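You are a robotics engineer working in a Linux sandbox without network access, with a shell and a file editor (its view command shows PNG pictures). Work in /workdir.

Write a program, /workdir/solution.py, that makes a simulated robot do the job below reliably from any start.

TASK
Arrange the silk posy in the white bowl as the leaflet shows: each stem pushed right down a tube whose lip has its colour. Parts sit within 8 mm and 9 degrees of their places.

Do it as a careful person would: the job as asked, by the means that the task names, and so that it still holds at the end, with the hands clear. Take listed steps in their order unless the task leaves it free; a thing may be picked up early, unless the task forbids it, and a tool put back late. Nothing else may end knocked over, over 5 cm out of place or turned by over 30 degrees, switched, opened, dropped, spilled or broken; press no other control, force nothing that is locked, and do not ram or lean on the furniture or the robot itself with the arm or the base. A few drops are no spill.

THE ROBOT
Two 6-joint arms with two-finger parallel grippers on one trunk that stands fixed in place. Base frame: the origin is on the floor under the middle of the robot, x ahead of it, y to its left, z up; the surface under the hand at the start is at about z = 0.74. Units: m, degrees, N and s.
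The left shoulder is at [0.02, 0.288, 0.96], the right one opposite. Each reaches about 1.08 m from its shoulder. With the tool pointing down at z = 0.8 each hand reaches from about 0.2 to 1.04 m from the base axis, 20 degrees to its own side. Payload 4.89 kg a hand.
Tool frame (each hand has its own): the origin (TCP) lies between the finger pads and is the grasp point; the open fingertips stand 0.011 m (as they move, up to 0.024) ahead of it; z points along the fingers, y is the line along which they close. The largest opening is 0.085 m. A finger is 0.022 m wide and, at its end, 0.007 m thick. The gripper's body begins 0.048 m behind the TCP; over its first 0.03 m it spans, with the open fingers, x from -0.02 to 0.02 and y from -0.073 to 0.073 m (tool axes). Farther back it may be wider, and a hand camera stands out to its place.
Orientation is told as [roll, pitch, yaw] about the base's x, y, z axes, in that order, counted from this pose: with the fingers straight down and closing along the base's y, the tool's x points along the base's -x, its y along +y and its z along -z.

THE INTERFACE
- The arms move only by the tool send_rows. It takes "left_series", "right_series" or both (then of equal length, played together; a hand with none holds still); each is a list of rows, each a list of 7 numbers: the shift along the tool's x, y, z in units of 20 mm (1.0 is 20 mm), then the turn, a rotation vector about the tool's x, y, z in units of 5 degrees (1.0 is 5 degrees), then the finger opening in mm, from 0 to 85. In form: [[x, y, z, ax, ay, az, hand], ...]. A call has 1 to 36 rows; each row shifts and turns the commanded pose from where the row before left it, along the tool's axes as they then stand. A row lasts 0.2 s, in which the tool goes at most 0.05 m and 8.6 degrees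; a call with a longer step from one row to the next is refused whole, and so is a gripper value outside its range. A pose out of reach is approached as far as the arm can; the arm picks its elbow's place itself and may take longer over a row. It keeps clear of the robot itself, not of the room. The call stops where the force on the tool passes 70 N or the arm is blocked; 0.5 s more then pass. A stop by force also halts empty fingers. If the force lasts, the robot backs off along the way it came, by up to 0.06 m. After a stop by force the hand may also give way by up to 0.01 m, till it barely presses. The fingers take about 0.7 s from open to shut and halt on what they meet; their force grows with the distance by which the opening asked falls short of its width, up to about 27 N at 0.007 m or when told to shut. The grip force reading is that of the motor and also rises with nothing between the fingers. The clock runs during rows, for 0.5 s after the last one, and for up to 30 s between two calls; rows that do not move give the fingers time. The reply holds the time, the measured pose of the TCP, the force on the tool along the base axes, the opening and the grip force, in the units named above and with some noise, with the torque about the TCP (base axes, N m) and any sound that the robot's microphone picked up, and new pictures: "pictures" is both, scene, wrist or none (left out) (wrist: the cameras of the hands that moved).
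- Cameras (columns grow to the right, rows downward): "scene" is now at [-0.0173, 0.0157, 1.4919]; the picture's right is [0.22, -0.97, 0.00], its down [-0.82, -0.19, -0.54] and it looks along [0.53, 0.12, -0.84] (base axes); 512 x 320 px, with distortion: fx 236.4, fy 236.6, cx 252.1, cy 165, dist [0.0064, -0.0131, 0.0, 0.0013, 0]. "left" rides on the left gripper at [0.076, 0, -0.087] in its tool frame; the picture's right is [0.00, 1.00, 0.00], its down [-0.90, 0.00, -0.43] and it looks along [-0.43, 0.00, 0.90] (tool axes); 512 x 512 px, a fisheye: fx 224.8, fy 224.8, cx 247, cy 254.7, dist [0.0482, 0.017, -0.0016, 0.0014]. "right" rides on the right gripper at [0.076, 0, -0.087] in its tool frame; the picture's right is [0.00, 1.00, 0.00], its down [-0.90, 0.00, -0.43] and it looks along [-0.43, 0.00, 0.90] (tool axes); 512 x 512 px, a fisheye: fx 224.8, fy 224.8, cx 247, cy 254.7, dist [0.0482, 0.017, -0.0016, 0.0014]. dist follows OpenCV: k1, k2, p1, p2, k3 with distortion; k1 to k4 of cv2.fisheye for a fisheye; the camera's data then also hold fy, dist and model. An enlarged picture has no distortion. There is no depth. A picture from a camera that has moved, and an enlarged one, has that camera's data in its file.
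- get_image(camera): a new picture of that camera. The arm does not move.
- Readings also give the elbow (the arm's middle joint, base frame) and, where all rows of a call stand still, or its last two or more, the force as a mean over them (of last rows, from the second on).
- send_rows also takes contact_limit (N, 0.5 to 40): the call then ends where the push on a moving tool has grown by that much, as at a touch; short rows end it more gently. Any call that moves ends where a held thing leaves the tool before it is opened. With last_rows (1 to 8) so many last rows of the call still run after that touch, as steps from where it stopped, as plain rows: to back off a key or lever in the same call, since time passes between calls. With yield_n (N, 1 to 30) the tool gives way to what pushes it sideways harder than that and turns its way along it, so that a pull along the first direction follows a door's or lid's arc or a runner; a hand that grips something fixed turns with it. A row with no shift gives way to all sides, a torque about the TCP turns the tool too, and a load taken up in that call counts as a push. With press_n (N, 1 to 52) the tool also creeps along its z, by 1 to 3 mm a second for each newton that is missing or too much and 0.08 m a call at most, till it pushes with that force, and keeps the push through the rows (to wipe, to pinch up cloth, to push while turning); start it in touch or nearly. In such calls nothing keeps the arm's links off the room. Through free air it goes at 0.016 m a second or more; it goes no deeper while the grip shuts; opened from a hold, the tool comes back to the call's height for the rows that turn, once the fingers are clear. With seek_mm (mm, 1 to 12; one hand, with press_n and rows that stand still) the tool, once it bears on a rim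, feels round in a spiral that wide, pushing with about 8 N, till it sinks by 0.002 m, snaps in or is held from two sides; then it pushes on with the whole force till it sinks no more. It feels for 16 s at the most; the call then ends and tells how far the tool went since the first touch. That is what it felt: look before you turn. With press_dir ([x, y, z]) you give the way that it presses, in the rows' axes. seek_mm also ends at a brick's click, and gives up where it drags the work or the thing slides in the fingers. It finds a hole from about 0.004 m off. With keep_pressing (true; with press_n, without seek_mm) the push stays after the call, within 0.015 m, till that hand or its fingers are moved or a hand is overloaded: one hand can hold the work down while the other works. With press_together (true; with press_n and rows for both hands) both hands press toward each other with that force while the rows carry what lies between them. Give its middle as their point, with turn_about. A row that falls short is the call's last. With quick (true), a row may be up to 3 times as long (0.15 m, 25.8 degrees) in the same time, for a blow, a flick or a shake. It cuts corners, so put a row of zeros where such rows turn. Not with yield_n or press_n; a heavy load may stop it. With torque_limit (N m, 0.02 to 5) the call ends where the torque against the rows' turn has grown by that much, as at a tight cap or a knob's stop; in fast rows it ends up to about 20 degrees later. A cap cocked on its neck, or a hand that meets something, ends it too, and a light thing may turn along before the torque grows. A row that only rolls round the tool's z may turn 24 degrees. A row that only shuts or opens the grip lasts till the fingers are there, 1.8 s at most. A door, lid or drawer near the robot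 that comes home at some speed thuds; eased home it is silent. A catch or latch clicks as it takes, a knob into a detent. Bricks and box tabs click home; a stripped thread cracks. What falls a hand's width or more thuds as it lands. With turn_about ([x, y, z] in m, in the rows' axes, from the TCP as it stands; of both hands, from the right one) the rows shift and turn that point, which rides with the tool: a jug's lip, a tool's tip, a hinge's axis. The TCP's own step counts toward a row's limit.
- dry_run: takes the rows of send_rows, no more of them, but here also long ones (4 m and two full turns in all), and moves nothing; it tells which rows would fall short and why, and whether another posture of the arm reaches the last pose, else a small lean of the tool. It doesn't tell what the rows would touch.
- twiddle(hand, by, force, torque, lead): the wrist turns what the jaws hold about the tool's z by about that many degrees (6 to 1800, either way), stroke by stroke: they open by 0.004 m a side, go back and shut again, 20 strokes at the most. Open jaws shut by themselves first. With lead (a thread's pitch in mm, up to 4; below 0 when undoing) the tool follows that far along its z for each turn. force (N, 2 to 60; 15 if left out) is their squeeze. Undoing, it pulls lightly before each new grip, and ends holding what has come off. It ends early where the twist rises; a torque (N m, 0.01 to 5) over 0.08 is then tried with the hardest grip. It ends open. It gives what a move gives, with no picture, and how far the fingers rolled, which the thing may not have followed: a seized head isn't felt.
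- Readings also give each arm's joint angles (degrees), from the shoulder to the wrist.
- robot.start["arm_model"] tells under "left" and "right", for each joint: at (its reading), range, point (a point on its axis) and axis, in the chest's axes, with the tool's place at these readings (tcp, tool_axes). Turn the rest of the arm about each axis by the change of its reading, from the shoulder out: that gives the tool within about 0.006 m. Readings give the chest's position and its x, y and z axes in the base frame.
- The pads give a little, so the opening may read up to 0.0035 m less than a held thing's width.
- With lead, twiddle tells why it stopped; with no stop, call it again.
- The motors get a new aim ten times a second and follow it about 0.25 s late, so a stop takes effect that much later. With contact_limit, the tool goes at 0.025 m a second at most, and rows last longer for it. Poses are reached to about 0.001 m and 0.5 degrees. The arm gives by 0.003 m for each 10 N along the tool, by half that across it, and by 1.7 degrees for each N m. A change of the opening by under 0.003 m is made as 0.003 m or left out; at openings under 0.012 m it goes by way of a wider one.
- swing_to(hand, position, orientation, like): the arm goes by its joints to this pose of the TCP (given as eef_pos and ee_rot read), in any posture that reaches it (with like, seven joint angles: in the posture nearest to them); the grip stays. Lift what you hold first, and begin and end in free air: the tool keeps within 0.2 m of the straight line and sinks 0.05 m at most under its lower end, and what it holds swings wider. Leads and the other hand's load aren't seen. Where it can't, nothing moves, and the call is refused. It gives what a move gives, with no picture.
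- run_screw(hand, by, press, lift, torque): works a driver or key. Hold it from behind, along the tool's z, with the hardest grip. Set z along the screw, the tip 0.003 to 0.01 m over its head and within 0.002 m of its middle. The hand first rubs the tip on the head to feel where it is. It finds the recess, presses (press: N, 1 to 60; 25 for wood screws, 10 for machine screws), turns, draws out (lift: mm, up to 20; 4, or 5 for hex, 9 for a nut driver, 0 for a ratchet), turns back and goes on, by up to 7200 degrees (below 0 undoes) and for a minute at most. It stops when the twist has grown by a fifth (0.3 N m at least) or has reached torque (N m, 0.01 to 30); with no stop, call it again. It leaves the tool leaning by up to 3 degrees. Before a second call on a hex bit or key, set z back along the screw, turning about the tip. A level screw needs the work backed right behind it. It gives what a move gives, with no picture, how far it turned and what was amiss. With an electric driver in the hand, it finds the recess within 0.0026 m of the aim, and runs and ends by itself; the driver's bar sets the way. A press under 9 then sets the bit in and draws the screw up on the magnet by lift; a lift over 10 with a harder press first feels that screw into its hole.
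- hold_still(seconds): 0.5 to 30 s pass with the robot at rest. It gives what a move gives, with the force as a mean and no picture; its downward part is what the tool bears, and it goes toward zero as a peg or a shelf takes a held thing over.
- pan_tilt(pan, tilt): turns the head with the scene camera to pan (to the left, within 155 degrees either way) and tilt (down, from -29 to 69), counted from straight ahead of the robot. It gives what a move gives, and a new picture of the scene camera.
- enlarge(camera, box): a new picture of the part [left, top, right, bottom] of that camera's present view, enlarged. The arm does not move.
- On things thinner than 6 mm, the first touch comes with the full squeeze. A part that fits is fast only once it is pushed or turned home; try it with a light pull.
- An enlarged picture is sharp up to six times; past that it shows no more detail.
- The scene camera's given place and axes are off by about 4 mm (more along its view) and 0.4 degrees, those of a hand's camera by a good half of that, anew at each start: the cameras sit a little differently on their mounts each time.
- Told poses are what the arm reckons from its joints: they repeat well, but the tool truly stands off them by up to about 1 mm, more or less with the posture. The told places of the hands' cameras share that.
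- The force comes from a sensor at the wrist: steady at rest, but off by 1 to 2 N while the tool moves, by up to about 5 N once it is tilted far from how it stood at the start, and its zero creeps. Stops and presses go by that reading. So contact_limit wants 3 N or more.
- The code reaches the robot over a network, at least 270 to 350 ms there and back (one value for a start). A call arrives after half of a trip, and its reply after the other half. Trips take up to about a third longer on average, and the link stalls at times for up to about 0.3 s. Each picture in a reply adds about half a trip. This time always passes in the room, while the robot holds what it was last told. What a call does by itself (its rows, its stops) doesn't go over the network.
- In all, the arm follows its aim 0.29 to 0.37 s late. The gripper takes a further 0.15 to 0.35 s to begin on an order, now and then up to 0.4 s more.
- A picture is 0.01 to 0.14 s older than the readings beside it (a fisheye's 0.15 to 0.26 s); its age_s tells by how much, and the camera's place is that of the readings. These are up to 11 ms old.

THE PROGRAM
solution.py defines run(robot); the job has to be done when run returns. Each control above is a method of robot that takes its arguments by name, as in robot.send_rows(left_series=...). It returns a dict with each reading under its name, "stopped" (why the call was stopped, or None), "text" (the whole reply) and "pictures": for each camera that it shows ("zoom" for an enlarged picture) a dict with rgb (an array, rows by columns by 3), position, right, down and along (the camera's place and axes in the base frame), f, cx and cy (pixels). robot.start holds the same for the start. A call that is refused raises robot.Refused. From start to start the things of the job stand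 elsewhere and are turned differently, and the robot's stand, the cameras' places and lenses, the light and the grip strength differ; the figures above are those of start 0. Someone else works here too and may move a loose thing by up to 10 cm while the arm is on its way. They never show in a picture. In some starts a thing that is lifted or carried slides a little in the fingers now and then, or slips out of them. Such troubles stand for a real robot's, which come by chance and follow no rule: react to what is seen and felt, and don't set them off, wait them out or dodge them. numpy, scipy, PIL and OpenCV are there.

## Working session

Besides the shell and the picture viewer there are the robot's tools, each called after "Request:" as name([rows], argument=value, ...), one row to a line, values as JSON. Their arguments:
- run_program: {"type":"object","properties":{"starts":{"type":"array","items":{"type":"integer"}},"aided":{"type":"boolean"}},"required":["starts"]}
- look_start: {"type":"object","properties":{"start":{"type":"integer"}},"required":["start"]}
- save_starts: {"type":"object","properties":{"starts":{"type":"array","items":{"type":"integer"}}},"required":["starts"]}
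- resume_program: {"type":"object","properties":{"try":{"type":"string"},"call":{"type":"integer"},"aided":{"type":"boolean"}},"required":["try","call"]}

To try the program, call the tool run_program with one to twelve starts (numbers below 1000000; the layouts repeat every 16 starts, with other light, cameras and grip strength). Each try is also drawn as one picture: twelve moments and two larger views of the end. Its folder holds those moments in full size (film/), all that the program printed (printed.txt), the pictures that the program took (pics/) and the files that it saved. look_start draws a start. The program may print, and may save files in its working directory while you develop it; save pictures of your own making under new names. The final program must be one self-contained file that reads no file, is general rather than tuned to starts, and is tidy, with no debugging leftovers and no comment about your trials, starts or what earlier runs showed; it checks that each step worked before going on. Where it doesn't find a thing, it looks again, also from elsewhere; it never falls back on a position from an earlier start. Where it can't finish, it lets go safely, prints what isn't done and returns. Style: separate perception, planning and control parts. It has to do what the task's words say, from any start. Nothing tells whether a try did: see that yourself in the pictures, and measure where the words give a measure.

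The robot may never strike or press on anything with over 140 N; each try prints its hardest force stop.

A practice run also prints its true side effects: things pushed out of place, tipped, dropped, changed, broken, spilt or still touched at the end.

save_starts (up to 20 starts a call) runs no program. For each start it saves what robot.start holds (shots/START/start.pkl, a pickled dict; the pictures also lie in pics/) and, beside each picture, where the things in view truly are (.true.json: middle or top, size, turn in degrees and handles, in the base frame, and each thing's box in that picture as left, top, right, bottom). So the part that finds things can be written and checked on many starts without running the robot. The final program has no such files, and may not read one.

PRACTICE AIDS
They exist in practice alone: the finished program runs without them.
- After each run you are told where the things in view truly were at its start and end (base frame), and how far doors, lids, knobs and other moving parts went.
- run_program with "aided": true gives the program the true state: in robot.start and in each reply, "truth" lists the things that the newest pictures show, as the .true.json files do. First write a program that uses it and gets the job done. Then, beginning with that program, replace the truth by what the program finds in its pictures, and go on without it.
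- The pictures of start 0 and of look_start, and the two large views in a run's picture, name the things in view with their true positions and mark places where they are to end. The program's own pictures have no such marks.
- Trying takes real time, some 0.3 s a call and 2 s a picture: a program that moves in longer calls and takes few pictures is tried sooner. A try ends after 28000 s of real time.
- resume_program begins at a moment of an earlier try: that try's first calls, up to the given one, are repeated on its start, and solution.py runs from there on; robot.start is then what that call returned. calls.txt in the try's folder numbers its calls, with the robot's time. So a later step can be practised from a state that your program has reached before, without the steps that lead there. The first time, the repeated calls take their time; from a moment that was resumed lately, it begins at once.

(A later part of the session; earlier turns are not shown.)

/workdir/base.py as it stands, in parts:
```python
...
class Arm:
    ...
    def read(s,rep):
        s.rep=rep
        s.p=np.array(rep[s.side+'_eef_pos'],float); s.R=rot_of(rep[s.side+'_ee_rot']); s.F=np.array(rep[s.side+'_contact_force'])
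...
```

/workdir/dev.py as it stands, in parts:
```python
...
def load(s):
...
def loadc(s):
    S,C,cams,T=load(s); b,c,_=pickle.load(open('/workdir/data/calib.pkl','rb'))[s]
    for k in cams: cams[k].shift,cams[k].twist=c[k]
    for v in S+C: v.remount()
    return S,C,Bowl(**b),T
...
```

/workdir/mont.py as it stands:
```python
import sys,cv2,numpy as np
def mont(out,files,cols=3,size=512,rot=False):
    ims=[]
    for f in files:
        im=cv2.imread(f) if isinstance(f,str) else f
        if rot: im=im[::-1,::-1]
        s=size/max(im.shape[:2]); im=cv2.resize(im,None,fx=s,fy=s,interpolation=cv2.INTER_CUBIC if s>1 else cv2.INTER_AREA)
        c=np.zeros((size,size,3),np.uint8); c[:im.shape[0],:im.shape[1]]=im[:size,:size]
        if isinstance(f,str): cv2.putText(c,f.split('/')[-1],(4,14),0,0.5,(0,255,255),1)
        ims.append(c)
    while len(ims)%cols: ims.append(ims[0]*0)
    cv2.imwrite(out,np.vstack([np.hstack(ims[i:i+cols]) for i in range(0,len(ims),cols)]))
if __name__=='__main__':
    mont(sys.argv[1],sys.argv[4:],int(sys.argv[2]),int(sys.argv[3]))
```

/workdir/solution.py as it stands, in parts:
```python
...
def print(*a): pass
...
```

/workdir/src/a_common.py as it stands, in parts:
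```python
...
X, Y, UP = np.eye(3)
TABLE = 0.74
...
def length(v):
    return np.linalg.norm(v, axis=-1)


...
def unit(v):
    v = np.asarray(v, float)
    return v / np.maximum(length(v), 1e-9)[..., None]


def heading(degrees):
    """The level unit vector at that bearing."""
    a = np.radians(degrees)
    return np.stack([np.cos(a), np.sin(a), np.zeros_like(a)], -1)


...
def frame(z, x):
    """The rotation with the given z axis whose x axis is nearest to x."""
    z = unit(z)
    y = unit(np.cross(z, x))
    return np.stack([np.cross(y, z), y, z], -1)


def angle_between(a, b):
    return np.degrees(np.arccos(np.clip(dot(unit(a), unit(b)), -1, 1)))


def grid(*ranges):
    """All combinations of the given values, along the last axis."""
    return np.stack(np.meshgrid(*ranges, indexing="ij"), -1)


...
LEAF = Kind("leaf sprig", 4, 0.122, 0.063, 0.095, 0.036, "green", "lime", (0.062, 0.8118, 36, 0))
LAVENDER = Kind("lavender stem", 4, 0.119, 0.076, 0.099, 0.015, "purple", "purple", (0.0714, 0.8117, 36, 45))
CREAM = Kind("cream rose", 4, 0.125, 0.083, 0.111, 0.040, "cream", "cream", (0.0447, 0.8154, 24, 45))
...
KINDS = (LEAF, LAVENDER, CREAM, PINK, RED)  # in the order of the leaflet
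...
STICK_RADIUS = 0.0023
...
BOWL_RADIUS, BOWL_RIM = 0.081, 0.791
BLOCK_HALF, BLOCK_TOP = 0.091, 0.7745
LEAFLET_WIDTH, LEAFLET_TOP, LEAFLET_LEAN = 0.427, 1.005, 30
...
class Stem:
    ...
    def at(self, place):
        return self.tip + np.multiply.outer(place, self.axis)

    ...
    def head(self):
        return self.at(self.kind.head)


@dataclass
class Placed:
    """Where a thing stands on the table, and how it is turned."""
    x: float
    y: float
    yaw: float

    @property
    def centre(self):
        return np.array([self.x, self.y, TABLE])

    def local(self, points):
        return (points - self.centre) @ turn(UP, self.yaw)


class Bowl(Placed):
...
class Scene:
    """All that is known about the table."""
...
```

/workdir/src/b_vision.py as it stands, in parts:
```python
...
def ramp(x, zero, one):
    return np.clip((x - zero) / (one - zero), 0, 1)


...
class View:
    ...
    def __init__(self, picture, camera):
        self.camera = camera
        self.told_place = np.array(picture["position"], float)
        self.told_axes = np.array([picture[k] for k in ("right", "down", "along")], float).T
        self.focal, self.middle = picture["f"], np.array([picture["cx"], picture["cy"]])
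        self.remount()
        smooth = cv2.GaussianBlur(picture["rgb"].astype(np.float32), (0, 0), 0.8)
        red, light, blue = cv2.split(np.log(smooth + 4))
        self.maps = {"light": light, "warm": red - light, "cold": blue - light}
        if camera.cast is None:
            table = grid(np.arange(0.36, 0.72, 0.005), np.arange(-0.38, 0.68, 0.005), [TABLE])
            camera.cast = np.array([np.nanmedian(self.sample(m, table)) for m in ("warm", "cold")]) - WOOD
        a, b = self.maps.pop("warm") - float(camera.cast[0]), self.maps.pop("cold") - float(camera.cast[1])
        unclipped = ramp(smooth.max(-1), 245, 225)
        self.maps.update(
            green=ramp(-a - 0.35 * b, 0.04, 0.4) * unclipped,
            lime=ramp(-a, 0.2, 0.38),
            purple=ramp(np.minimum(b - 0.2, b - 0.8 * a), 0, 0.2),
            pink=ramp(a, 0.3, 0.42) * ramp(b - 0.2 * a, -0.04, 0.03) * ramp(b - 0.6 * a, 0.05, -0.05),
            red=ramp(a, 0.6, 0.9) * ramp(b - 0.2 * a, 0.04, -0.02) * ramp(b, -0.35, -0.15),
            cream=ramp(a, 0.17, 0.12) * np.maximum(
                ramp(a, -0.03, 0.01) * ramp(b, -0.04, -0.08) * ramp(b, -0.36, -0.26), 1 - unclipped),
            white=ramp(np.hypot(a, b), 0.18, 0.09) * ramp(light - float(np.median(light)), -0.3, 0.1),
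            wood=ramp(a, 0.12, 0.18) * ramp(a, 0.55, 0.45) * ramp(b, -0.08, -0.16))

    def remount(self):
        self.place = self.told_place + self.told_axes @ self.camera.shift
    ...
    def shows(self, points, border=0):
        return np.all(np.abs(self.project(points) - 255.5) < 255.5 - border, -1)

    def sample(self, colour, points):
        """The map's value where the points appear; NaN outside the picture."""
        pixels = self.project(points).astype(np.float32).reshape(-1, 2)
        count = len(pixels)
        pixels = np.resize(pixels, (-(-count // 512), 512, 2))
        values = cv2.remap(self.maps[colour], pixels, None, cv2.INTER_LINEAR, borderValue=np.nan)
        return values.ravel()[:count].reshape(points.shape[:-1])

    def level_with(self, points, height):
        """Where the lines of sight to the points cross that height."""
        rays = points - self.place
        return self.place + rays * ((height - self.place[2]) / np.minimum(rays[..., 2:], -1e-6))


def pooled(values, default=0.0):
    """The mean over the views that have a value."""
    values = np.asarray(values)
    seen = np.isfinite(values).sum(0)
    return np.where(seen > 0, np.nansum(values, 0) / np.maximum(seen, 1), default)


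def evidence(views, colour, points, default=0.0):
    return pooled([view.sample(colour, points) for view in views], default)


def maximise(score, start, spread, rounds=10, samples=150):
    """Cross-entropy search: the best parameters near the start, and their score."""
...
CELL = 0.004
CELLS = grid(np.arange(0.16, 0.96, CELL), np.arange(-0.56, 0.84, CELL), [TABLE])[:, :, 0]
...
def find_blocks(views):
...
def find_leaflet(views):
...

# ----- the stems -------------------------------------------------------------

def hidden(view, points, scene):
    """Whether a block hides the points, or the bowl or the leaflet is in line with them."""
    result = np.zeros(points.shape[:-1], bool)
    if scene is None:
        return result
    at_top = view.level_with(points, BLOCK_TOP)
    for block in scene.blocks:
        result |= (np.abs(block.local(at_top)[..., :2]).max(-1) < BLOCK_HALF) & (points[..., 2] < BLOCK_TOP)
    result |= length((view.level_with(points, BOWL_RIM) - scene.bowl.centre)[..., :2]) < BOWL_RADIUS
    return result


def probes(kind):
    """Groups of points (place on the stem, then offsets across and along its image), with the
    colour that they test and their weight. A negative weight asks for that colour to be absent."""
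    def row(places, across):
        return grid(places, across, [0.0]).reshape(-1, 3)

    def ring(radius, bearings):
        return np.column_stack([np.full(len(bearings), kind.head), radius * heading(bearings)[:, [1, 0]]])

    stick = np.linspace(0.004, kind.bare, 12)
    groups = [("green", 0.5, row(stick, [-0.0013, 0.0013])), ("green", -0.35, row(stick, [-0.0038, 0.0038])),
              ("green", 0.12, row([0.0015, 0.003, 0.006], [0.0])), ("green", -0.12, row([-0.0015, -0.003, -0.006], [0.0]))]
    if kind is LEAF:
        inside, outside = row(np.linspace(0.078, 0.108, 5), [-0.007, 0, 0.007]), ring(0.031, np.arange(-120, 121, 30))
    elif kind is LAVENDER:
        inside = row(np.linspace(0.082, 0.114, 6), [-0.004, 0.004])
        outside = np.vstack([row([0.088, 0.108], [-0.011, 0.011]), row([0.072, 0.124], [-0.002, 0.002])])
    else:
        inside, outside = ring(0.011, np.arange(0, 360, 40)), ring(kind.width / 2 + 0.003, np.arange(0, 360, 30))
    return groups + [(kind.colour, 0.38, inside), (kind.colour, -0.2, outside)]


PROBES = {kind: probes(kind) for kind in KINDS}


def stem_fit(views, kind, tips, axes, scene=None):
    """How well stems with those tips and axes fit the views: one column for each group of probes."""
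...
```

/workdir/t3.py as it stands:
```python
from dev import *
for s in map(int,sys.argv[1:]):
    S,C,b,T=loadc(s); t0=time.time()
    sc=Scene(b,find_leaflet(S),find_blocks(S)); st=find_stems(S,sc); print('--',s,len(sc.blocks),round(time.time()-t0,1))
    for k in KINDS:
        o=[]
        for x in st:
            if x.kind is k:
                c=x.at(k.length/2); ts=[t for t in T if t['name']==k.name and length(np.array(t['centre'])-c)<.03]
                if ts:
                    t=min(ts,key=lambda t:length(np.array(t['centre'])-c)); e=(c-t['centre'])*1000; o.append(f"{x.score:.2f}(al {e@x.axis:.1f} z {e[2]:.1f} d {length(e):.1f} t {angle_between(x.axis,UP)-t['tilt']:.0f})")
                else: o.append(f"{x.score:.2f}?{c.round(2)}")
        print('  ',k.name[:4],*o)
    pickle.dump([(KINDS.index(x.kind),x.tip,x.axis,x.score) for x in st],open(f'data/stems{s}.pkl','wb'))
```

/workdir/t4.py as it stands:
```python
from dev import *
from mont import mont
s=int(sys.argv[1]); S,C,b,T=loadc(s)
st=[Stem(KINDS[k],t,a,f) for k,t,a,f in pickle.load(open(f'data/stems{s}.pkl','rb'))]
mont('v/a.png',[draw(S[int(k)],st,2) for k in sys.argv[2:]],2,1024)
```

```bash
cd /workdir && python3 - <<'E'
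p='src/b_vision.py'; s=open(p).read()
s=s.replace("""        self.maps.update(
""","""        crimson = ramp(a - 1.2 * b, 0.65, 0.95) * ramp(a, 0.6, 0.9) * ramp(b, -0.35, -0.15)
        self.maps.update(
""")
s=s.replace("pink=ramp(a, 0.3, 0.42) * ramp(b - 0.2 * a, -0.04, 0.03) * ramp(b - 0.6 * a, 0.05, -0.05),","pink=ramp(a, 0.3, 0.42) * ramp(b, -0.03, 0.12) * ramp(b - 0.6 * a, 0.05, -0.05) * (1 - crimson),")
s=s.replace("red=ramp(a, 0.6, 0.9) * ramp(b - 0.2 * a, 0.04, -0.02) * ramp(b, -0.35, -0.15),","red=crimson,")
i=s.index("# ----- the stems")
s=s[:i]+'''# ----- the stems -------------------------------------------------------------

def hidden(view, points, scene):
    """Whether a block hides the points, or the bowl is in line with them."""
    if scene is None:
        return np.zeros(points.shape[:-1], bool)
    result = length((view.level_with(points, BOWL_RIM) - scene.bowl.centre)[..., :2]) < BOWL_RADIUS + 0.002
    low = points[..., 2] < BLOCK_TOP
    at_top = view.level_with(points[low], BLOCK_TOP)
    for block in scene.blocks:
        result[low] |= np.abs(block.local(at_top)[:, :2]).max(-1) < BLOCK_HALF
    return result


class Template:
    """Probes in and round a stem's image: each has a place on the stem and offsets across and along
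    that image. The stick and its tip ought to be green, the head of its own colour, and the probes
    just outside of them not."""
    WEIGHTS = np.array([0.5, -0.35, 0.12, -0.12, 0.38, -0.2])
    UNSEEN = np.array([0.3, 0.3, 0.7, 0.1, 0.3, 0.3])

    def __init__(self, kind):
        def row(places, across=(0.0,)):
            return grid(places, across, [0.0]).reshape(-1, 3)

        def ring(radius, bearings):
            return np.column_stack([np.full(len(bearings), kind.head), radius * heading(bearings)[:, [1, 0]]])

        stick, end = np.linspace(0.004, kind.bare, 12), np.array([0.001, 0.0025, 0.005])
        groups = [row(stick, [-0.0015, 0.0015]), row(stick, [-0.0035, 0.0035]), row(end), row(-end)]
        if kind is LEAF:
            groups += [row(np.linspace(0.078, 0.108, 5), [-0.007, 0, 0.007]), ring(0.031, np.arange(-120, 121, 30))]
        elif kind is LAVENDER:
            groups += [row(np.linspace(0.082, 0.114, 6), [-0.004, 0.004]),
                       np.vstack([row([0.088, 0.108], [-0.011, 0.011]), ring(0.026, np.array([-5, 5, 175, 185]))])]
        else:
            groups += [ring(0.011, np.arange(0, 360, 40)), ring(kind.width / 2 + 0.003, np.arange(0, 360, 30))]
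        self.kind, self.probes = kind, np.vstack(groups)
        self.member = np.repeat(np.eye(len(groups)), [len(group) for group in groups], 0)
        self.on_stick = self.member[:, :4].any(1)

    def points(self, view, tips, axes):
        sight = unit(tips + axes * self.kind.length / 2 - view.place)
        across = unit(np.cross(axes, sight))
        return tips[:, None] + self.probes @ np.stack([axes, across, np.cross(sight, across)], 1)

    def usable(self, view, stem, scene):
        """The probes that neither the scene nor the stem's own head hides."""
        points = self.points(view, stem.tip[None], stem.axis[None])[0]
        beside_head = length(np.cross(stem.head - view.place, unit(points - view.place))) > 0.5 * self.kind.width
        return (beside_head | ~self.on_stick) & ~hidden(view, points, scene)

    def fit(self, views, usable, tips, axes):
        """For each stem, the mean evidence in each group of probes."""
        doubt = 0.15 * self.member.sum(0)
        total, count, split = doubt * self.UNSEEN, doubt, self.on_stick.sum()
        for view, mask in zip(views, usable):
            points = self.points(view, tips, axes)
            values = np.hstack([view.sample("green", points[:, :split]), view.sample(self.kind.colour, points[:, split:])])
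            seen = np.isfinite(values) & mask
            total, count = total + np.where(seen, values, 0) @ self.member, count + seen @ self.member
        return total / count


TEMPLATES = {kind: Template(kind) for kind in KINDS}


def refine_stem(views, stem, scene=None, spread=0.003, rounds=10):
    """The stem moved to where it fits the views best."""
    template = TEMPLATES[stem.kind]
    views = [view for view in views if view.shows(stem.at(np.array([0, 0.5, 1]) * stem.kind.length)).any()]
    usable = [template.usable(view, stem, scene) for view in views]
    sideways = frame(stem.axis, np.roll(stem.axis, 1) + [0.1, 0.2, -0.3]).T

    def poses(shifts):
        tips = stem.tip + shifts[:, :3] @ sideways
        return tips, unit(stem.head + shifts[:, [3, 4, 2]] @ sideways - tips)

    def score(shifts):
        return np.broadcast_to(template.fit(views, usable, *poses(shifts)) @ template.WEIGHTS, len(shifts))

    best, fit = maximise(score, np.zeros(5), np.full(5, spread), rounds, 120)
    tips, axes = poses(best[None])
    return Stem(stem.kind, tips[0], axes[0], fit)


def table_region(views):
    """The cells over the table, with a margin for stems that overhang its edges."""
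    wood = ndimage.binary_opening(evidence(views, "wood", CELLS) > 0.8, iterations=4)
    patches, _ = ndimage.label(wood)
    table = patches == np.bincount(patches[wood], minlength=1).argmax()
    hull = cv2.convexHull(np.argwhere(table)[:, ::-1].astype(np.int32))
    return cv2.fillConvexPoly(np.zeros(wood.shape, np.uint8), hull, 1) > 0


def head_candidates(views, scene, region):
    """Kinds and places that have the head's colour, over the head's size, in all views."""
    heights = np.arange(0.75, 0.89, 0.01)
    points = CELLS[region] + UP * (heights[:, None, None] - TABLE)
    clear = [view.shows(points) for view in views]
    for view, mask in zip(views, clear):
        mask[mask] = ~hidden(view, points[mask], scene)
    seen = np.sum(clear, 0)
    for kind in KINDS:
        total = np.zeros(seen.shape)
        for view, mask in zip(views, clear):
            total[mask] += view.sample(kind.colour, points[mask])
        volume = np.zeros((len(heights), *region.shape))
        volume[:, region] = total / (seen + 0.3)
        size = 2 * int(0.3 * kind.width / CELL) + 1
        volume = ndimage.uniform_filter(volume, (1, size, size))
        peaks = np.argwhere((volume > 0.35) & (volume == ndimage.maximum_filter(volume, (7, 5, 5))))
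        for k, i, j in sorted(peaks, key=lambda peak: -volume[tuple(peak)])[:3 * kind.count + 4]:
            yield kind, CELLS[i, j] + UP * (heights[k] - TABLE)


def stems_from_head(views, kind, head, scene):
    """The stems that fit best with their head near that place."""
    rise = np.linspace(-0.5, 1, 3000)
    axes = heading(np.arange(len(rise)) * 137.508) * np.sqrt(1 - rise ** 2)[:, None] + UP * rise[:, None]
    axes = axes[head[2] - rise * kind.head > TABLE - 0.03]
    points = head - axes[:, None] * (kind.head - np.linspace(0.005, kind.bare, 8))[:, None]
    fit = pooled([np.where(hidden(view, points, scene), np.nan, view.sample("stick", points)) for view in views], 0.3).mean(1)
    guesses = []
    while len(guesses) < 3 and fit.max() > 0.4:
        axis = axes[fit.argmax()]
        guesses.append(Stem(kind, head - axis * kind.head, axis))
        fit[angle_between(axes, axis) < 25] = 0
    if head[2] > TABLE + 0.7 * kind.head:
        guesses.append(Stem(kind, np.append(head[:2], HOLE_BOTTOM), UP))
    return [refine_stem(views, guess, scene, 0.004, 7) for guess in guesses]


def overlaps(a, b):
    """Whether two sightings can only be of the same stem."""
    lines = [stem.at(np.linspace(0, stem.kind.length, 40)) for stem in (a, b)]
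    apart = length((lines[0][:, None] - lines[1]) * [1, 1, 0.3])
    return length((a.head - b.head) * [1, 1, 0.5]) < 0.015 or np.mean(apart.min(1) < 0.004) > 0.5


def find_stems(views, scene, region):
    """The loose stems over that region of the table, the clearest first."""
    found = []
    for kind, head in head_candidates(views, scene, region):
        found += stems_from_head([view for view in views if view.shows(head)], kind, head, scene)
    found = [refine_stem(views, stem, scene, 0.002) for stem in found if stem.score > 0.3]
    stems = []
    for stem in sorted(found, key=lambda stem: -stem.score):
        if stem.score > 0.3 and not any(overlaps(stem, other) for other in stems):
            stems.append(stem)
    return stems
'''
s=s.replace("""            wood=ramp(a, 0.12, 0.18) * ramp(a, 0.55, 0.45) * ramp(b, -0.08, -0.16))
""","""            wood=ramp(a, 0.12, 0.18) * ramp(a, 0.55, 0.45) * ramp(b, -0.08, -0.16))
        self.maps["stick"] = cv2.GaussianBlur(cv2.dilate(self.maps["green"], np.ones((5, 5))), (0, 0), 1.5)
""")
s=s.replace("""        pixels = np.resize(pixels, (-(-count // 512), 512, 2))""","""        pixels = np.resize(pixels, (count // 512 + 1, 512, 2))""")
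open(p,'w').write(s)
p='src/a_common.py'; s=open(p).read()
s=s.replace("BLOCK_HALF, BLOCK_TOP = 0.091, 0.7745","BLOCK_HALF, BLOCK_TOP, HOLE_BOTTOM = 0.091, 0.7745, 0.748")
open(p,'w').write(s)
E
sed -i 's/st=find_stems(S,sc)/st=find_stems(S,sc,ndimage.binary_dilation(table_region(S),iterations=12))/' t3.py; python3 t3.py 0 2 11
```

```text
-- 0 2 4.1
   leaf 0.73(al 1.0 z 0.5 d 2.4 t 1) 0.69(al 0.1 z 2.4 d 3.9 t 2) 0.65(al 2.6 z 2.6 d 4.3 t 1) 0.58(al 1.5 z 2.1 d 2.3 t 2) 0.52?[0.37 0.6  0.76] 0.48?[0.37 0.57 0.8 ] 0.47?[0.38 0.24 0.9 ] 0.40?[0.37 0.23 0.8 ] 0.36?[0.38 0.27 0.82] 0.35?[0.39 0.28 0.9 ] 0.35?[0.38 0.25 0.8 ] 0.34?[0.37 0.19 0.86] 0.33?[ 0.6  -0.27  0.87] 0.32?[0.38 0.23 0.86] 0.32?[ 0.59 -0.28  0.81]
   lave 0.56(al -4.2 z -4.2 d 4.3 t 0) 0.52(al -12.2 z -12.2 d 12.2 t -0) 0.50(al -5.6 z -5.6 d 5.7 t 1) 0.49(al -5.1 z -5.1 d 5.1 t 2) 0.30?[0.46 0.22 0.8 ]
   crea 0.75(al 1.1 z 1.0 d 1.8 t 1) 0.69(al 2.0 z 1.5 d 2.2 t -1) 0.68(al 1.6 z -0.5 d 1.9 t -0) 0.33?[0.37 0.74 0.82]
   pink 0.81?[ 0.33 -0.09  0.75] 0.76(al 1.2 z 2.6 d 3.0 t -2) 0.65(al 1.0 z 1.7 d 2.0 t -1)
   red 
-- 2 2 3.4
   leaf 0.76(al 0.4 z 3.3 d 4.1 t -2) 0.56?[ 0.41 -0.31  0.84] 0.53?[ 0.42 -0.33  0.81] 0.50?[ 0.41 -0.28  0.84] 0.37?[ 0.45 -0.32  0.87]
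   lave 0.51(al -3.3 z -3.4 d 3.8 t 0) 0.51(al -5.6 z -5.6 d 5.9 t 0) 0.51(al -8.2 z -8.1 d 8.5 t 0) 0.44(al -6.0 z -6.0 d 6.0 t 2)
   crea 0.72(al 1.4 z 3.5 d 3.6 t -2) 0.63(al 2.1 z 3.4 d 3.8 t -3) 0.34?[0.38 0.75 0.82]
   pink 0.67(al 3.4 z 2.9 d 4.2 t -2) 0.66(al 0.6 z 0.5 d 1.1 t -0) 0.64(al 2.1 z 1.7 d 2.5 t -1) 0.61?[ 0.61 -0.21  0.75]
   red 
-- 11 2 3.9
   leaf 0.65(al 1.7 z 1.7 d 3.7 t -1) 0.59(al 2.0 z 1.1 d 3.3 t -3) 0.58(al 3.2 z 1.2 d 3.4 t 0) 0.58(al 2.4 z 2.8 d 4.0 t -0) 0.45?[ 0.37 -0.27  0.8 ] 0.41?[ 0.37 -0.28  0.8 ] 0.41?[ 0.37 -0.27  0.85]
   lave 0.51(al -2.7 z -2.7 d 2.9 t 1) 0.49(al -2.8 z -2.8 d 2.9 t 1) 0.48(al -6.1 z -6.0 d 6.1 t 3) 0.45(al -7.8 z -7.9 d 8.0 t 0) 0.36?[0.47 0.14 0.81] 0.31?[ 0.37 -0.25  0.77]
   crea 0.74(al 1.2 z 3.4 d 3.9 t -2) 0.69(al 1.2 z 4.4 d 4.6 t -3) 0.64(al 0.6 z 3.9 d 3.9 t -4) 0.54(al -0.0 z 2.8 d 3.1 t -5)
   pink 0.67(al 2.2 z 2.9 d 3.5 t -1) 0.66(al 0.9 z 0.8 d 1.1 t 1) 0.65(al 2.4 z 1.9 d 2.9 t -1) 0.58?[ 0.68 -0.1   0.76]
   red  0.67?[0.34 0.61 0.76]
```

```bash
cd /workdir && cat > t5.py <<'E'
from dev import *
ims=[]
prof=[]
for s in (0,2,11,14):
    S,C,b,T=loadc(s)
    ims.append(np.dstack([table_region(S)*120,evidence(S,'wood',CELLS)*255,evidence(S,'wood',CELLS)*255]).astype('u1')[::-1,::-1])
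    for t in T:
        if t['name']=='lavender stem':
            P=np.array(t['centre'])+UP*(np.arange(.05,.135,.003)[:,None]-.0595)
            for v in S+C:
                th=angle_between(v.place-P[15],UP)
                if th>35 and v.shows(P).all(): prof.append(v.sample('purple',P))
cv2.imwrite('v/a.png',cv2.resize(np.vstack([np.hstack(ims[:2]),np.hstack(ims[2:])]),None,fx=2,fy=2))
print(len(prof),dict(zip(np.arange(50,135,3).tolist(),np.mean(prof,0).round(2).tolist())))
E
python3 t5.py
```

```text
1 {50: 0.0, 53: 0.0, 56: 0.0, 59: 0.0, 62: 0.0, 65: 0.0, 68: 0.0, 71: 0.800000011920929, 74: 1.0, 77: 1.0, 80: 1.0, 83: 1.0, 86: 1.0, 89: 1.0, 92: 1.0, 95: 1.0, 98: 1.0, 101: 1.0, 104: 1.0, 107: 1.0, 110: 1.0, 113: 1.0, 116: 1.0, 119: 0.8399999737739563, 122: 0.0, 125: 0.0, 128: 0.0, 131: 0.0, 134: 0.0}
```

View /workdir/v/a.png

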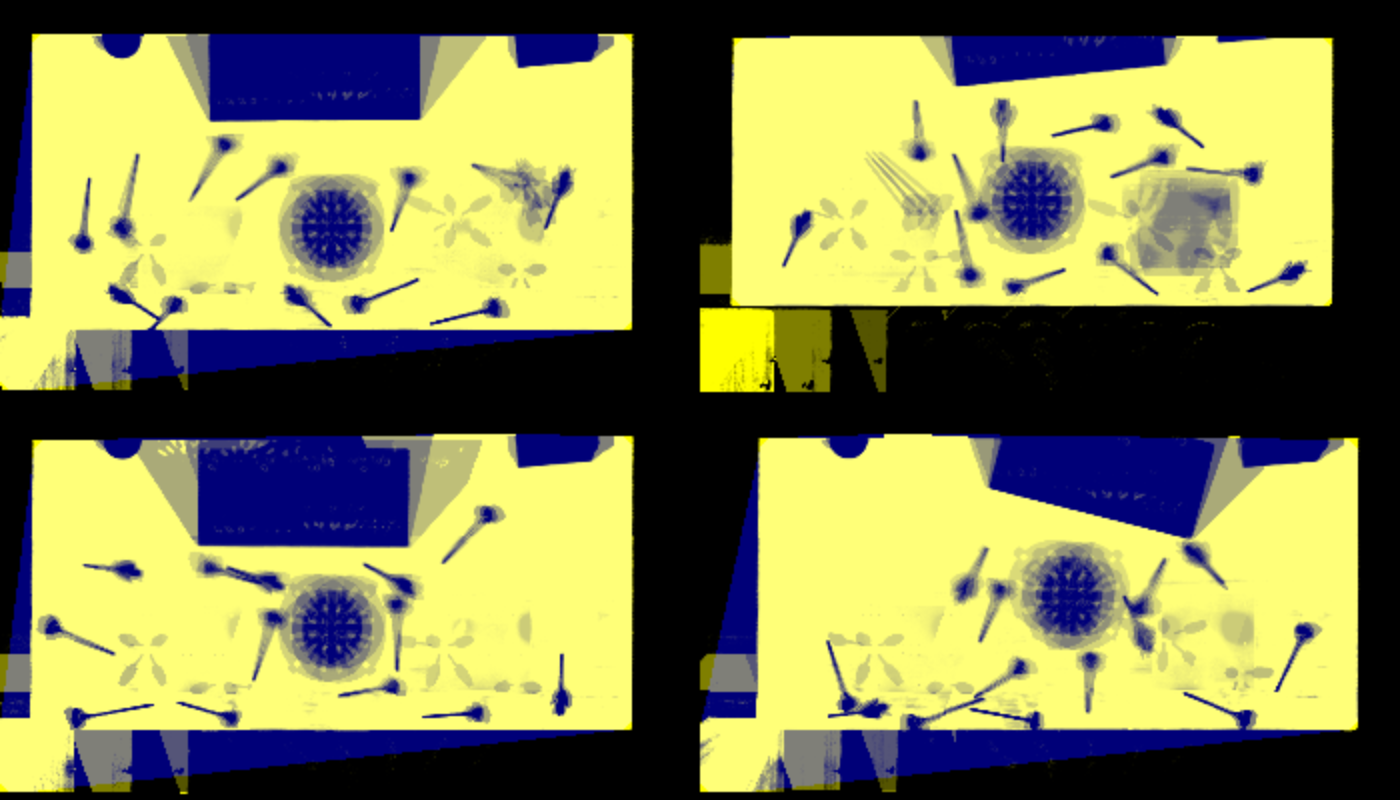

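```bash
cd /workdir && python3 - <<'E'
p='src/b_vision.py'; s=open(p).read()
i=s.index("def table_region"); j=s.index("def head_candidates")
s=s[:i]+'''def find_table(views):
    """The cells of the table top."""
    wood = evidence(views, "wood", CELLS) > 0.5
    rows, columns = (ndimage.binary_fill_holes(wood.mean(axis) > 0.6 * wood.mean(axis).max()) for axis in (1, 0))
    return np.outer(rows, columns)


'''+s[j:]
s=s.replace("total[mask] += view.sample(kind.colour, points[mask])","total[mask] += np.nan_to_num(view.sample(kind.colour, points[mask]))")
s=s.replace("""        peaks = np.argwhere((volume > 0.35) & (volume == ndimage.maximum_filter(volume, (7, 5, 5))))
        for k, i, j in sorted(peaks, key=lambda peak: -volume[tuple(peak)])[:3 * kind.count + 4]:
            yield kind, CELLS[i, j] + UP * (heights[k] - TABLE)
""","""        for _ in range(3 * kind.count + 3):
            k, i, j = np.unravel_index(volume.argmax(), volume.shape)
            if volume[k, i, j] < 0.35:
                break
            yield kind, CELLS[i, j] + UP * (heights[k] - TABLE)
            volume[max(k - 3, 0):k + 4, length(CELLS - CELLS[i, j]) < 0.02] = 0
""")
s=s.replace("total / (seen + 0.3)","total / (seen + 0.5)")
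s=s.replace("""row(np.linspace(0.082, 0.114, 6), [-0.004, 0.004]),
                       np.vstack([row([0.088, 0.108], [-0.011, 0.011]), ring(0.026, np.array([-5, 5, 175, 185]))])]""","""row(np.linspace(0.073, 0.116, 6), [-0.003, 0.003]),
                       np.vstack([row([0.085, 0.105], [-0.011, 0.011]),
                                  grid([0.073], [-0.002, 0.002], [-0.008]).reshape(-1, 3),
                                  grid([0.116], [-0.002, 0.002], [0.008]).reshape(-1, 3)])]""")
s=s.replace("np.cross(sight, across)], 1)","np.cross(sight, across)], 1)")
i=s.index("def overlaps")
s=s[:i]+'''def is_supported(stem, scene):
    """Whether a stem can rest like that: lying, leaning on something low, or standing in a block."""
    in_block = any(np.abs(block.local(stem.tip)[:2]).max() < BLOCK_HALF for block in scene.blocks)
    return TABLE - 0.03 < stem.tip[2] < BLOCK_TOP + 0.015 and (stem.head[2] < 0.83 or in_block and stem.is_upright)


def is_ghost(views, stem, others):
    """Whether nearly all of the stem's image belongs to the other stems."""
    if not others:
        return False
    centres, radii = (np.concatenate(parts) for parts in zip(*[other.spheres() for other in others]))
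    points = stem.at(np.linspace(0, stem.kind.length, 20))
    taken = []
    for view in views:
        miss = length(np.cross((centres - view.place)[:, None], unit(points - view.place)))
        taken.append(np.where(view.shows(points), np.any(miss < radii[:, None] + 0.002, 0), np.nan))
    return pooled(taken, 1).mean() > 0.7 or any(length(stem.head - other.head) < 0.012 for other in others)


def find_stems(views, scene, region):
    """The loose stems over that region of the table, the clearest first."""
    found = []
    for kind, head in head_candidates(views, scene, region):
        found += stems_from_head([view for view in views if view.shows(head)], kind, head, scene)
    found = [refine_stem(views, stem, scene, 0.002) for stem in found if stem.score > 0.3]
    stems = []
    for stem in sorted(found, key=lambda stem: -stem.score):
        if stem.score > 0.3 and is_supported(stem, scene) and not is_ghost(views, stem, stems):
            stems.append(stem)
    return stems
'''
open(p,'w').write(s)
p='src/a_common.py'; s=open(p).read()
s=s.replace('4, 0.119, 0.076, 0.099, 0.015','4, 0.119, 0.068, 0.095, 0.015')
s=s.replace('''        return self.at(self.kind.head)
''','''        return self.at(self.kind.head)

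    @property
    def is_upright(self):
        return self.axis[2] > 0.9

    def spheres(self):
        """Centres and radii of spheres that fill the stem's shape."""
        kind = self.kind
        if kind is LEAF:
            head = [(0.070, 0.007), (0.082, 0.014), (0.095, 0.018), (0.106, 0.017)]
        elif kind is LAVENDER:
            head = [(place, 0.0078) for place in np.linspace(0.077, 0.112, 6)]
        else:
            head = [(kind.bare + 0.004, 0.004), (kind.bare + 0.011, 0.008), (kind.head - 0.002, kind.width / 2)]
        places, radii = np.array([(place, STICK_RADIUS) for place in np.arange(0.002, kind.bare, 0.004)] + head).T
        return self.at(places), radii
''')
open(p,'w').write(s)
E
sed -i 's/table_region/find_table/' t3.py; (python3 t3.py 0 1 2 3 4 5 6 7 > o1.txt & python3 t3.py 8 9 10 11 12 13 14 15 > o2.txt; wait; cat o1.txt o2.txt | sed 's/(al /(/g')
```

```text
-- 0 2 8.5
   leaf 0.73(1.0 z 0.5 d 2.4 t 1) 0.69(-0.2 z 2.1 d 3.7 t 3) 0.65(2.6 z 2.7 d 4.4 t 1) 0.59(1.5 z 2.4 d 2.6 t 2)
   lave 0.55(-0.4 z -0.3 d 1.5 t 1) 0.52(-4.0 z -3.9 d 4.1 t 2) 0.50(-2.0 z -2.0 d 2.2 t 1) 0.49(-3.2 z -3.2 d 3.3 t 2)
   crea 0.75(1.1 z 0.9 d 1.8 t 1) 0.69(2.0 z 1.5 d 2.3 t -1) 0.68(1.6 z -0.6 d 1.8 t -0) 0.65(1.3 z 0.2 d 1.5 t -1)
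   pink 0.81?[ 0.33 -0.09  0.75] 0.76(1.1 z 2.7 d 3.0 t -2) 0.65(1.0 z 1.7 d 2.0 t -1) 0.58(1.9 z 1.5 d 2.3 t -1)
   red  0.61?[0.57 0.58 0.75]
-- 1 2 7.0
   leaf 0.74(-0.5 z 0.3 d 0.7 t -1) 0.73(3.8 z 9.2 d 10.0 t -6) 0.71(0.5 z 4.2 d 5.0 t 1) 0.68(2.0 z 2.1 d 4.8 t -1)
   lave 0.53(-1.0 z -1.0 d 1.7 t 1) 0.51(1.2 z 1.2 d 1.6 t -0) 0.51(0.6 z 0.6 d 0.9 t 1) 0.50(2.6 z 2.6 d 2.6 t 0)
   crea 0.64(1.1 z 0.5 d 1.5 t -1)
   pink 0.71(2.0 z 2.6 d 3.1 t -1) 0.59(1.5 z 1.1 d 1.9 t -1) 0.57?[ 0.6  -0.35  0.75] 0.56(2.3 z -0.8 d 2.8 t 1)
   red  0.63?[0.55 0.64 0.76]
-- 2 2 5.9
   leaf 0.76(0.5 z 2.8 d 3.8 t -1) 0.69(0.8 z 1.9 d 3.5 t 2) 0.61(0.7 z 4.5 d 5.2 t -3) 0.61(1.2 z 1.0 d 3.1 t 1)
   lave 0.52(2.4 z 2.4 d 3.0 t 1) 0.52(-3.8 z -3.8 d 4.0 t -0) 0.51(-0.7 z -0.6 d 2.2 t 1) 0.46(1.3 z 1.3 d 1.4 t 1)
   crea 0.72(1.4 z 3.5 d 3.5 t -2) 0.67(2.4 z 3.4 d 4.0 t -1) 0.64(2.2 z 3.0 d 3.5 t -1) 0.63(2.1 z 3.4 d 3.7 t -3) 0.38?[0.76 0.24 0.75]
   pink 0.67(3.4 z 2.9 d 4.2 t -2) 0.66(0.7 z 0.5 d 1.1 t -0) 0.64(2.0 z 1.6 d 2.4 t -1) 0.62?[ 0.61 -0.21  0.75]
   red  0.65?[0.58 0.43 0.78]
-- 3 2 6.9
   leaf 0.74(-0.8 z -0.1 d 1.2 t 3) 0.67(0.7 z 3.9 d 4.7 t -2) 0.66(1.8 z 2.0 d 3.2 t 0) 0.60(1.6 z 4.4 d 5.0 t -2)
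   lave 0.55(0.8 z 0.9 d 1.5 t 1) 0.53(0.4 z 0.4 d 1.7 t -0) 0.48(-6.1 z -5.9 d 6.8 t 2) 0.43?[0.39 0.31 0.8 ]
   crea 0.76(1.5 z 1.9 d 2.3 t 0) 0.69(0.4 z 1.3 d 1.5 t -2) 0.68(1.4 z 1.6 d 2.1 t -1) 0.66(1.5 z 1.6 d 2.0 t -2)
   pink 0.73(1.0 z -0.4 d 1.4 t 1) 0.70(0.5 z 0.7 d 0.9 t 0) 0.70?[ 0.42 -0.03  0.75] 0.67(1.3 z 2.3 d 2.5 t -1)
   red  0.69?[0.52 0.63 0.75]
-- 4 2 6.5
   leaf 0.77(1.8 z 0.9 d 2.9 t 2) 0.71(2.1 z 1.7 d 3.0 t 1) 0.68(0.9 z 4.9 d 5.7 t -2) 0.63(2.1 z 3.5 d 4.7 t -2)
   lave 0.52(-0.1 z -0.0 d 1.5 t 1) 0.49(1.1 z 1.1 d 2.1 t 0) 0.48(2.0 z 2.1 d 2.6 t 2) 0.48(0.0 z 0.0 d 2.5 t 0)
   crea 0.73(0.7 z 3.2 d 3.3 t -0) 0.69(-0.4 z 2.6 d 2.8 t -4) 0.65(0.4 z 2.6 d 2.7 t -3) 0.60(2.6 z 3.6 d 4.3 t -2)
   pink 0.69(1.0 z 3.8 d 3.9 t -2) 0.67(-0.3 z 1.8 d 2.1 t -2) 0.65(2.3 z 2.1 d 2.9 t -2) 0.59?[ 0.59 -0.22  0.78]
   red  0.68?[0.71 0.47 0.76]
-- 5 2 7.2
   leaf 0.75(1.6 z 3.9 d 5.0 t -1) 0.70(-0.3 z 4.3 d 4.5 t 1) 0.64(2.5 z 3.5 d 5.2 t -0) 0.63(0.6 z 4.5 d 5.4 t -1)
   lave 0.52(-2.6 z -2.5 d 3.2 t 2) 0.51(3.9 z 3.9 d 4.6 t 1) 0.50(-3.8 z -3.8 d 4.0 t -0) 0.46(0.2 z 0.2 d 1.1 t 1)
   crea 0.68(2.3 z 5.1 d 5.4 t -3) 0.68(1.7 z 1.8 d 2.4 t -0) 0.60(2.0 z 1.2 d 2.3 t 0) 0.57(0.5 z 3.6 d 3.8 t -3)
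   pink 0.67(1.8 z 2.6 d 3.1 t -2) 0.66(2.7 z 2.9 d 3.7 t -2) 0.66(0.7 z 2.9 d 2.9 t -2) 0.62?[ 0.62 -0.29  0.75]
   red  0.57?[0.71 0.63 0.75]
-- 6 2 8.2
   leaf 0.73(0.5 z 2.6 d 4.1 t 0) 0.66(1.1 z 1.6 d 1.9 t -1) 0.60(1.5 z 3.7 d 4.9 t -1) 0.58(24.6 z 24.4 d 25.2 t -3) 0.47(6.4 z 7.9 d 18.5 t 6)
   lave 0.55(0.7 z 0.8 d 1.4 t -0) 0.49(-1.1 z -1.1 d 1.4 t 0) 0.48(-7.8 z -7.7 d 7.8 t 2) 0.47(-0.1 z -0.1 d 1.1 t 3)
   crea 0.75(0.8 z 3.0 d 3.1 t 1) 0.70(0.3 z 0.5 d 0.8 t -3) 0.60(2.0 z 1.1 d 2.1 t -0)
   pink 0.71(-0.6 z 0.1 d 0.7 t 0) 0.63?[ 0.63 -0.13  0.75] 0.59(3.1 z 3.8 d 4.6 t -1) 0.54(2.8 z 4.4 d 5.0 t -3)
   red  0.57?[0.6  0.6  0.76]
-- 7 2 7.5
   leaf 0.73(1.3 z 5.0 d 5.8 t -2) 0.72(0.8 z 2.2 d 2.9 t -1) 0.68(0.6 z 1.6 d 3.2 t -1) 0.61(-0.5 z 1.9 d 3.2 t -0)
   lave 0.55(0.8 z 0.9 d 1.9 t 1) 0.55(-3.9 z -3.9 d 4.3 t 2) 0.54(-4.2 z -4.2 d 4.3 t -0) 0.53(-3.2 z -3.2 d 3.9 t 0) 0.34?[0.83 0.59 0.8 ]
   crea 0.80(2.1 z -0.8 d 2.4 t 3) 0.72(1.6 z 1.2 d 1.8 t -0) 0.72(0.6 z 1.1 d 1.2 t -1) 0.69(0.4 z 2.8 d 2.9 t -2)
   pink 0.77(1.5 z 1.1 d 1.9 t -1) 0.68(1.5 z 2.1 d 2.8 t -0) 0.67(2.4 z 1.0 d 2.6 t -1) 0.66?[ 0.6  -0.06  0.75]
   red  0.65?[0.66 0.42 0.75]
-- 8 2 9.0
   leaf 0.70(-1.2 z -1.9 d 2.1 t 2) 0.67(2.1 z 1.7 d 3.2 t -1) 0.63(2.6 z 5.0 d 5.5 t -2) 0.59(2.2 z 4.3 d 5.7 t -2)
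   lave 0.54(-6.3 z -6.2 d 6.6 t 1) 0.51(1.5 z 1.5 d 1.9 t 2) 0.50(0.9 z 1.0 d 2.5 t 1) 0.49(1.8 z 1.8 d 2.1 t 1)
   crea 0.71(0.1 z 4.3 d 4.4 t -2) 0.69(3.1 z -0.2 d 3.2 t -0) 0.64(1.6 z 2.2 d 2.5 t -1) 0.58(2.4 z -1.9 d 3.7 t -8)
   pink 0.71(0.8 z 2.5 d 2.5 t -2) 0.71(1.5 z 2.2 d 2.7 t -1) 0.67?[0.39 0.   0.75] 0.64(2.5 z 1.5 d 2.6 t -2)
   red  0.62?[0.65 0.52 0.75]
-- 9 2 7.6
   leaf 0.72(-0.4 z 3.5 d 4.0 t -2) 0.72(0.8 z 2.2 d 3.1 t -1) 0.67(2.2 z 3.7 d 5.3 t -2) 0.64(0.4 z 2.9 d 3.5 t -2)
   lave 0.53(-2.2 z -2.2 d 3.0 t -1) 0.53(0.8 z 0.8 d 1.4 t 0) 0.52(-2.9 z -2.8 d 3.1 t 4) 0.47(-5.0 z -5.0 d 5.1 t -0)
   crea 0.75(2.0 z 5.3 d 5.3 t -3) 0.71(2.4 z 0.3 d 2.4 t -1) 0.68(2.0 z 0.8 d 2.2 t 0) 0.66(2.1 z 1.8 d 2.6 t -1)
   pink 0.75(-0.9 z 0.2 d 0.9 t 0) 0.71(1.4 z 2.4 d 3.0 t -1) 0.71(0.9 z 1.3 d 1.6 t -0) 0.67?[ 0.51 -0.29  0.75] 0.40?[0.46 0.35 0.77]
   red  0.64?[0.73 0.43 0.76]
-- 10 2 7.5
   leaf 0.69(2.0 z 3.5 d 4.1 t -2) 0.66(2.6 z 2.9 d 4.4 t 1) 0.57(3.5 z 5.4 d 6.5 t -4) 0.57(2.6 z 3.7 d 4.9 t -1)
   lave 0.51(-1.0 z -1.0 d 1.9 t 1) 0.50(-2.2 z -2.2 d 2.4 t 1) 0.48(2.8 z 2.8 d 3.0 t -0) 0.46(2.0 z 2.0 d 2.5 t 2)
   crea 0.75(1.8 z 1.3 d 2.1 t -1) 0.74(0.8 z 1.7 d 1.9 t -2) 0.73(1.7 z 5.5 d 5.6 t -3) 0.59(2.1 z 0.6 d 2.3 t -0)
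   pink 0.70(1.8 z 1.1 d 2.0 t -0) 0.68(1.5 z 1.5 d 2.0 t -1) 0.64(1.4 z 1.4 d 1.7 t -1) 0.56?[ 0.59 -0.22  0.78]
   red  0.63?[0.54 0.31 0.75]
-- 11 2 5.8
   leaf 0.65(1.7 z 1.7 d 3.7 t -1) 0.59(2.0 z 1.2 d 3.3 t -3) 0.58(3.3 z 1.1 d 3.4 t 0) 0.58(2.4 z 2.8 d 4.0 t -0)
   lave 0.50(-0.3 z -0.2 d 0.9 t 1) 0.49(-0.7 z -0.7 d 1.2 t 1) 0.48(-2.6 z -2.6 d 2.7 t 3) 0.46(-8.7 z -8.7 d 8.8 t 1) 0.34?[0.83 0.59 0.79]
   crea 0.69(1.2 z 4.6 d 4.7 t -3) 0.54(0.0 z 3.0 d 3.2 t -5)
   pink 0.67(2.1 z 5.1 d 5.3 t -4) 0.66(0.9 z 0.8 d 1.1 t 1) 0.65(2.4 z 2.0 d 2.9 t -1) 0.58?[ 0.68 -0.1   0.76]
   red  0.67?[0.34 0.61 0.76]
-- 12 2 6.9
   leaf 0.73(1.9 z 3.0 d 4.0 t -3) 0.67(1.0 z -2.5 d 2.7 t 5) 0.63(0.5 z -1.0 d 1.8 t -4) 0.61(1.4 z 1.8 d 3.7 t -1) 0.47(9.7 z -9.7 d 20.5 t -21)
   lave 0.55(0.0 z 0.0 d 1.0 t 1) 0.51(0.7 z 0.7 d 1.4 t 2) 0.51(-1.4 z -1.4 d 2.6 t -0) 0.48(-7.1 z -7.1 d 7.3 t 2)
   crea 0.73(0.7 z 0.5 d 1.0 t -0) 0.67(1.8 z 1.1 d 2.0 t -1) 0.66(1.7 z 3.8 d 4.0 t -3) 0.61(2.3 z 2.5 d 3.1 t -3)
   pink 0.77(1.7 z 3.6 d 3.8 t -0) 0.74(1.0 z 0.4 d 1.1 t -1) 0.69(2.1 z 4.7 d 4.9 t -4) 0.62?[ 0.68 -0.11  0.75]
   red  0.64?[0.57 0.25 0.75]
-- 13 2 7.0
   leaf 0.74(1.1 z 2.5 d 3.3 t -4) 0.72(1.0 z 1.3 d 2.9 t -2) 0.63(2.7 z 1.4 d 3.9 t -0) 0.58(1.9 z 6.3 d 6.7 t -2)
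   lave 0.55(-2.5 z -2.5 d 2.7 t -1) 0.54(1.6 z 1.6 d 2.4 t -1) 0.53(-1.6 z -1.5 d 3.2 t 3) 0.44(-3.9 z -3.9 d 4.0 t 1)
   crea 0.71(0.8 z 2.0 d 2.1 t 0) 0.67(1.6 z 2.0 d 2.4 t 0) 0.62(3.8 z 2.5 d 4.5 t -1) 0.54(6.4 z 6.5 d 6.7 t 1)
   pink 0.67(1.5 z 1.3 d 1.8 t -1) 0.63?[ 0.54 -0.31  0.76] 0.61(1.9 z 1.8 d 2.6 t -1) 0.58(2.5 z 4.6 d 5.0 t -2)
   red  0.67?[0.38 0.27 0.76] 0.35?[0.38 0.26 0.78]
-- 14 2 7.1
   leaf 0.72(1.3 z 2.4 d 4.3 t -1) 0.59(2.1 z 6.0 d 6.3 t -2) 0.58(1.6 z 4.0 d 5.2 t -1) 0.56(2.4 z 3.1 d 5.0 t -2)
   lave 0.52(-1.1 z -1.1 d 1.7 t 1) 0.51(1.4 z 1.4 d 1.8 t 1) 0.50(-2.4 z -2.3 d 2.6 t 1) 0.40(-6.9 z -6.9 d 7.2 t 3)
   crea 0.72(2.8 z 2.6 d 3.6 t -1) 0.66(1.7 z 2.9 d 3.2 t -1) 0.65(2.0 z 2.9 d 3.3 t -2) 0.61(1.3 z 2.4 d 2.5 t 1)
   pink 0.72(1.7 z -2.5 d 3.2 t 2) 0.70(0.7 z 0.1 d 1.1 t -1) 0.65?[ 0.35 -0.2   0.75] 0.64(2.1 z -0.1 d 2.3 t -2)
   red  0.71?[0.34 0.35 0.76]
-- 15 2 6.8
   leaf 0.68(0.8 z 0.8 d 3.3 t -3) 0.60(4.8 z 5.1 d 6.6 t -3) 0.60(1.1 z 0.5 d 2.8 t -0) 0.57(2.4 z 2.5 d 3.5 t -2)
   lave 0.53(-1.8 z -1.8 d 2.1 t 1) 0.50(-1.6 z -1.6 d 2.9 t -0) 0.49(-0.5 z -0.5 d 1.1 t 2) 0.47(-10.2 z -10.1 d 10.2 t 3)
   crea 0.70(1.0 z 0.9 d 1.3 t -1) 0.68(0.5 z 2.5 d 2.8 t -1) 0.67(1.9 z 1.7 d 2.4 t -3) 0.63(1.3 z 2.1 d 2.3 t -3)
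   pink 0.70(0.4 z -1.9 d 2.0 t -0) 0.61?[ 0.64 -0.15  0.75] 0.57(2.7 z 3.5 d 4.1 t -3) 0.55(1.4 z 2.6 d 3.1 t -3)
   red  0.68?[0.37 0.25 0.75]
```

```bash
cd /workdir && cat > t5.py <<'E'
from dev import *
E={}
for s in range(0,16,2):
    S,C,b,T=loadc(s); sc=Scene(b,find_leaflet(S),find_blocks(S))
    st=[Stem(KINDS[k],t,a,f) for k,t,a,f in pickle.load(open(f'data/stems{s}.pkl','rb'))]
    for x in st:
        ts=[t for t in T if t['name']==x.kind.name and length(np.array(t['centre'])-x.at(x.kind.length/2))<.01]
        if not ts or x.is_upright: continue
        for hw in (1,.2,0):
            Template.WEIGHTS=np.array([0.5,-0.35,0.12,-0.12,0.38*hw,-0.2*hw])
            y=refine_stem(S,x,sc,.002,14); e=(y.at(y.kind.length/2)-ts[0]['centre'])*1000
            E.setdefault((x.kind.name,hw),[]).append([e@y.axis,e@unit(np.cross(UP,y.axis)),e[2],angle_between(y.axis,UP)-ts[0]['tilt'],(y.tip[2]-.7423)*1000 if 80<ts[0]['tilt']<84 else np.nan])
for k,v in sorted(E.items()): print(k,len(v),np.nanmean(v,0).round(1),np.nanstd(v,0).round(1))
E
python3 t5.py; python3 t4.py 3 6 7 10 11
```

```text
('cream rose', 0) 31 [ 1.5  0.   1.4 -0.3  0.4] [1.6 0.7 1.6 1.4 1.7]
('cream rose', 0.2) 31 [ 1.4 -0.   1.7 -0.8  0.1] [1.5 0.6 1.5 1.5 2.3]
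('cream rose', 1) 31 [ 1.6 -0.   2.1 -1.5 -0.4] [0.8 0.7 1.5 1.7 2.5]
('leaf sprig', 0) 31 [ 1.6 -1.5  2.4 -0.1  0.6] [1.  2.  2.1 2.2 1.5]
('leaf sprig', 0.2) 31 [ 1.5 -1.5  2.3 -0.1  0.5] [0.9 1.9 1.7 1.7 1.4]
('leaf sprig', 1) 31 [ 1.5 -1.6  2.5 -0.5  0.2] [0.9 1.9 1.9 2.1 1.4]
('pink rose', 0) 24 [ 1.7 -0.2  0.5  0.1  0.3] [1.4 0.7 3.1 2.4 1.2]
('pink rose', 0.2) 24 [ 1.5 -0.1  1.2 -0.6  0.2] [1.1 0.5 1.8 1.1 1.2]
('pink rose', 1) 24 [ 1.6 -0.1  1.8 -1.3 -0. ] [0.9 0.6 1.6 1.2 1.1]
```

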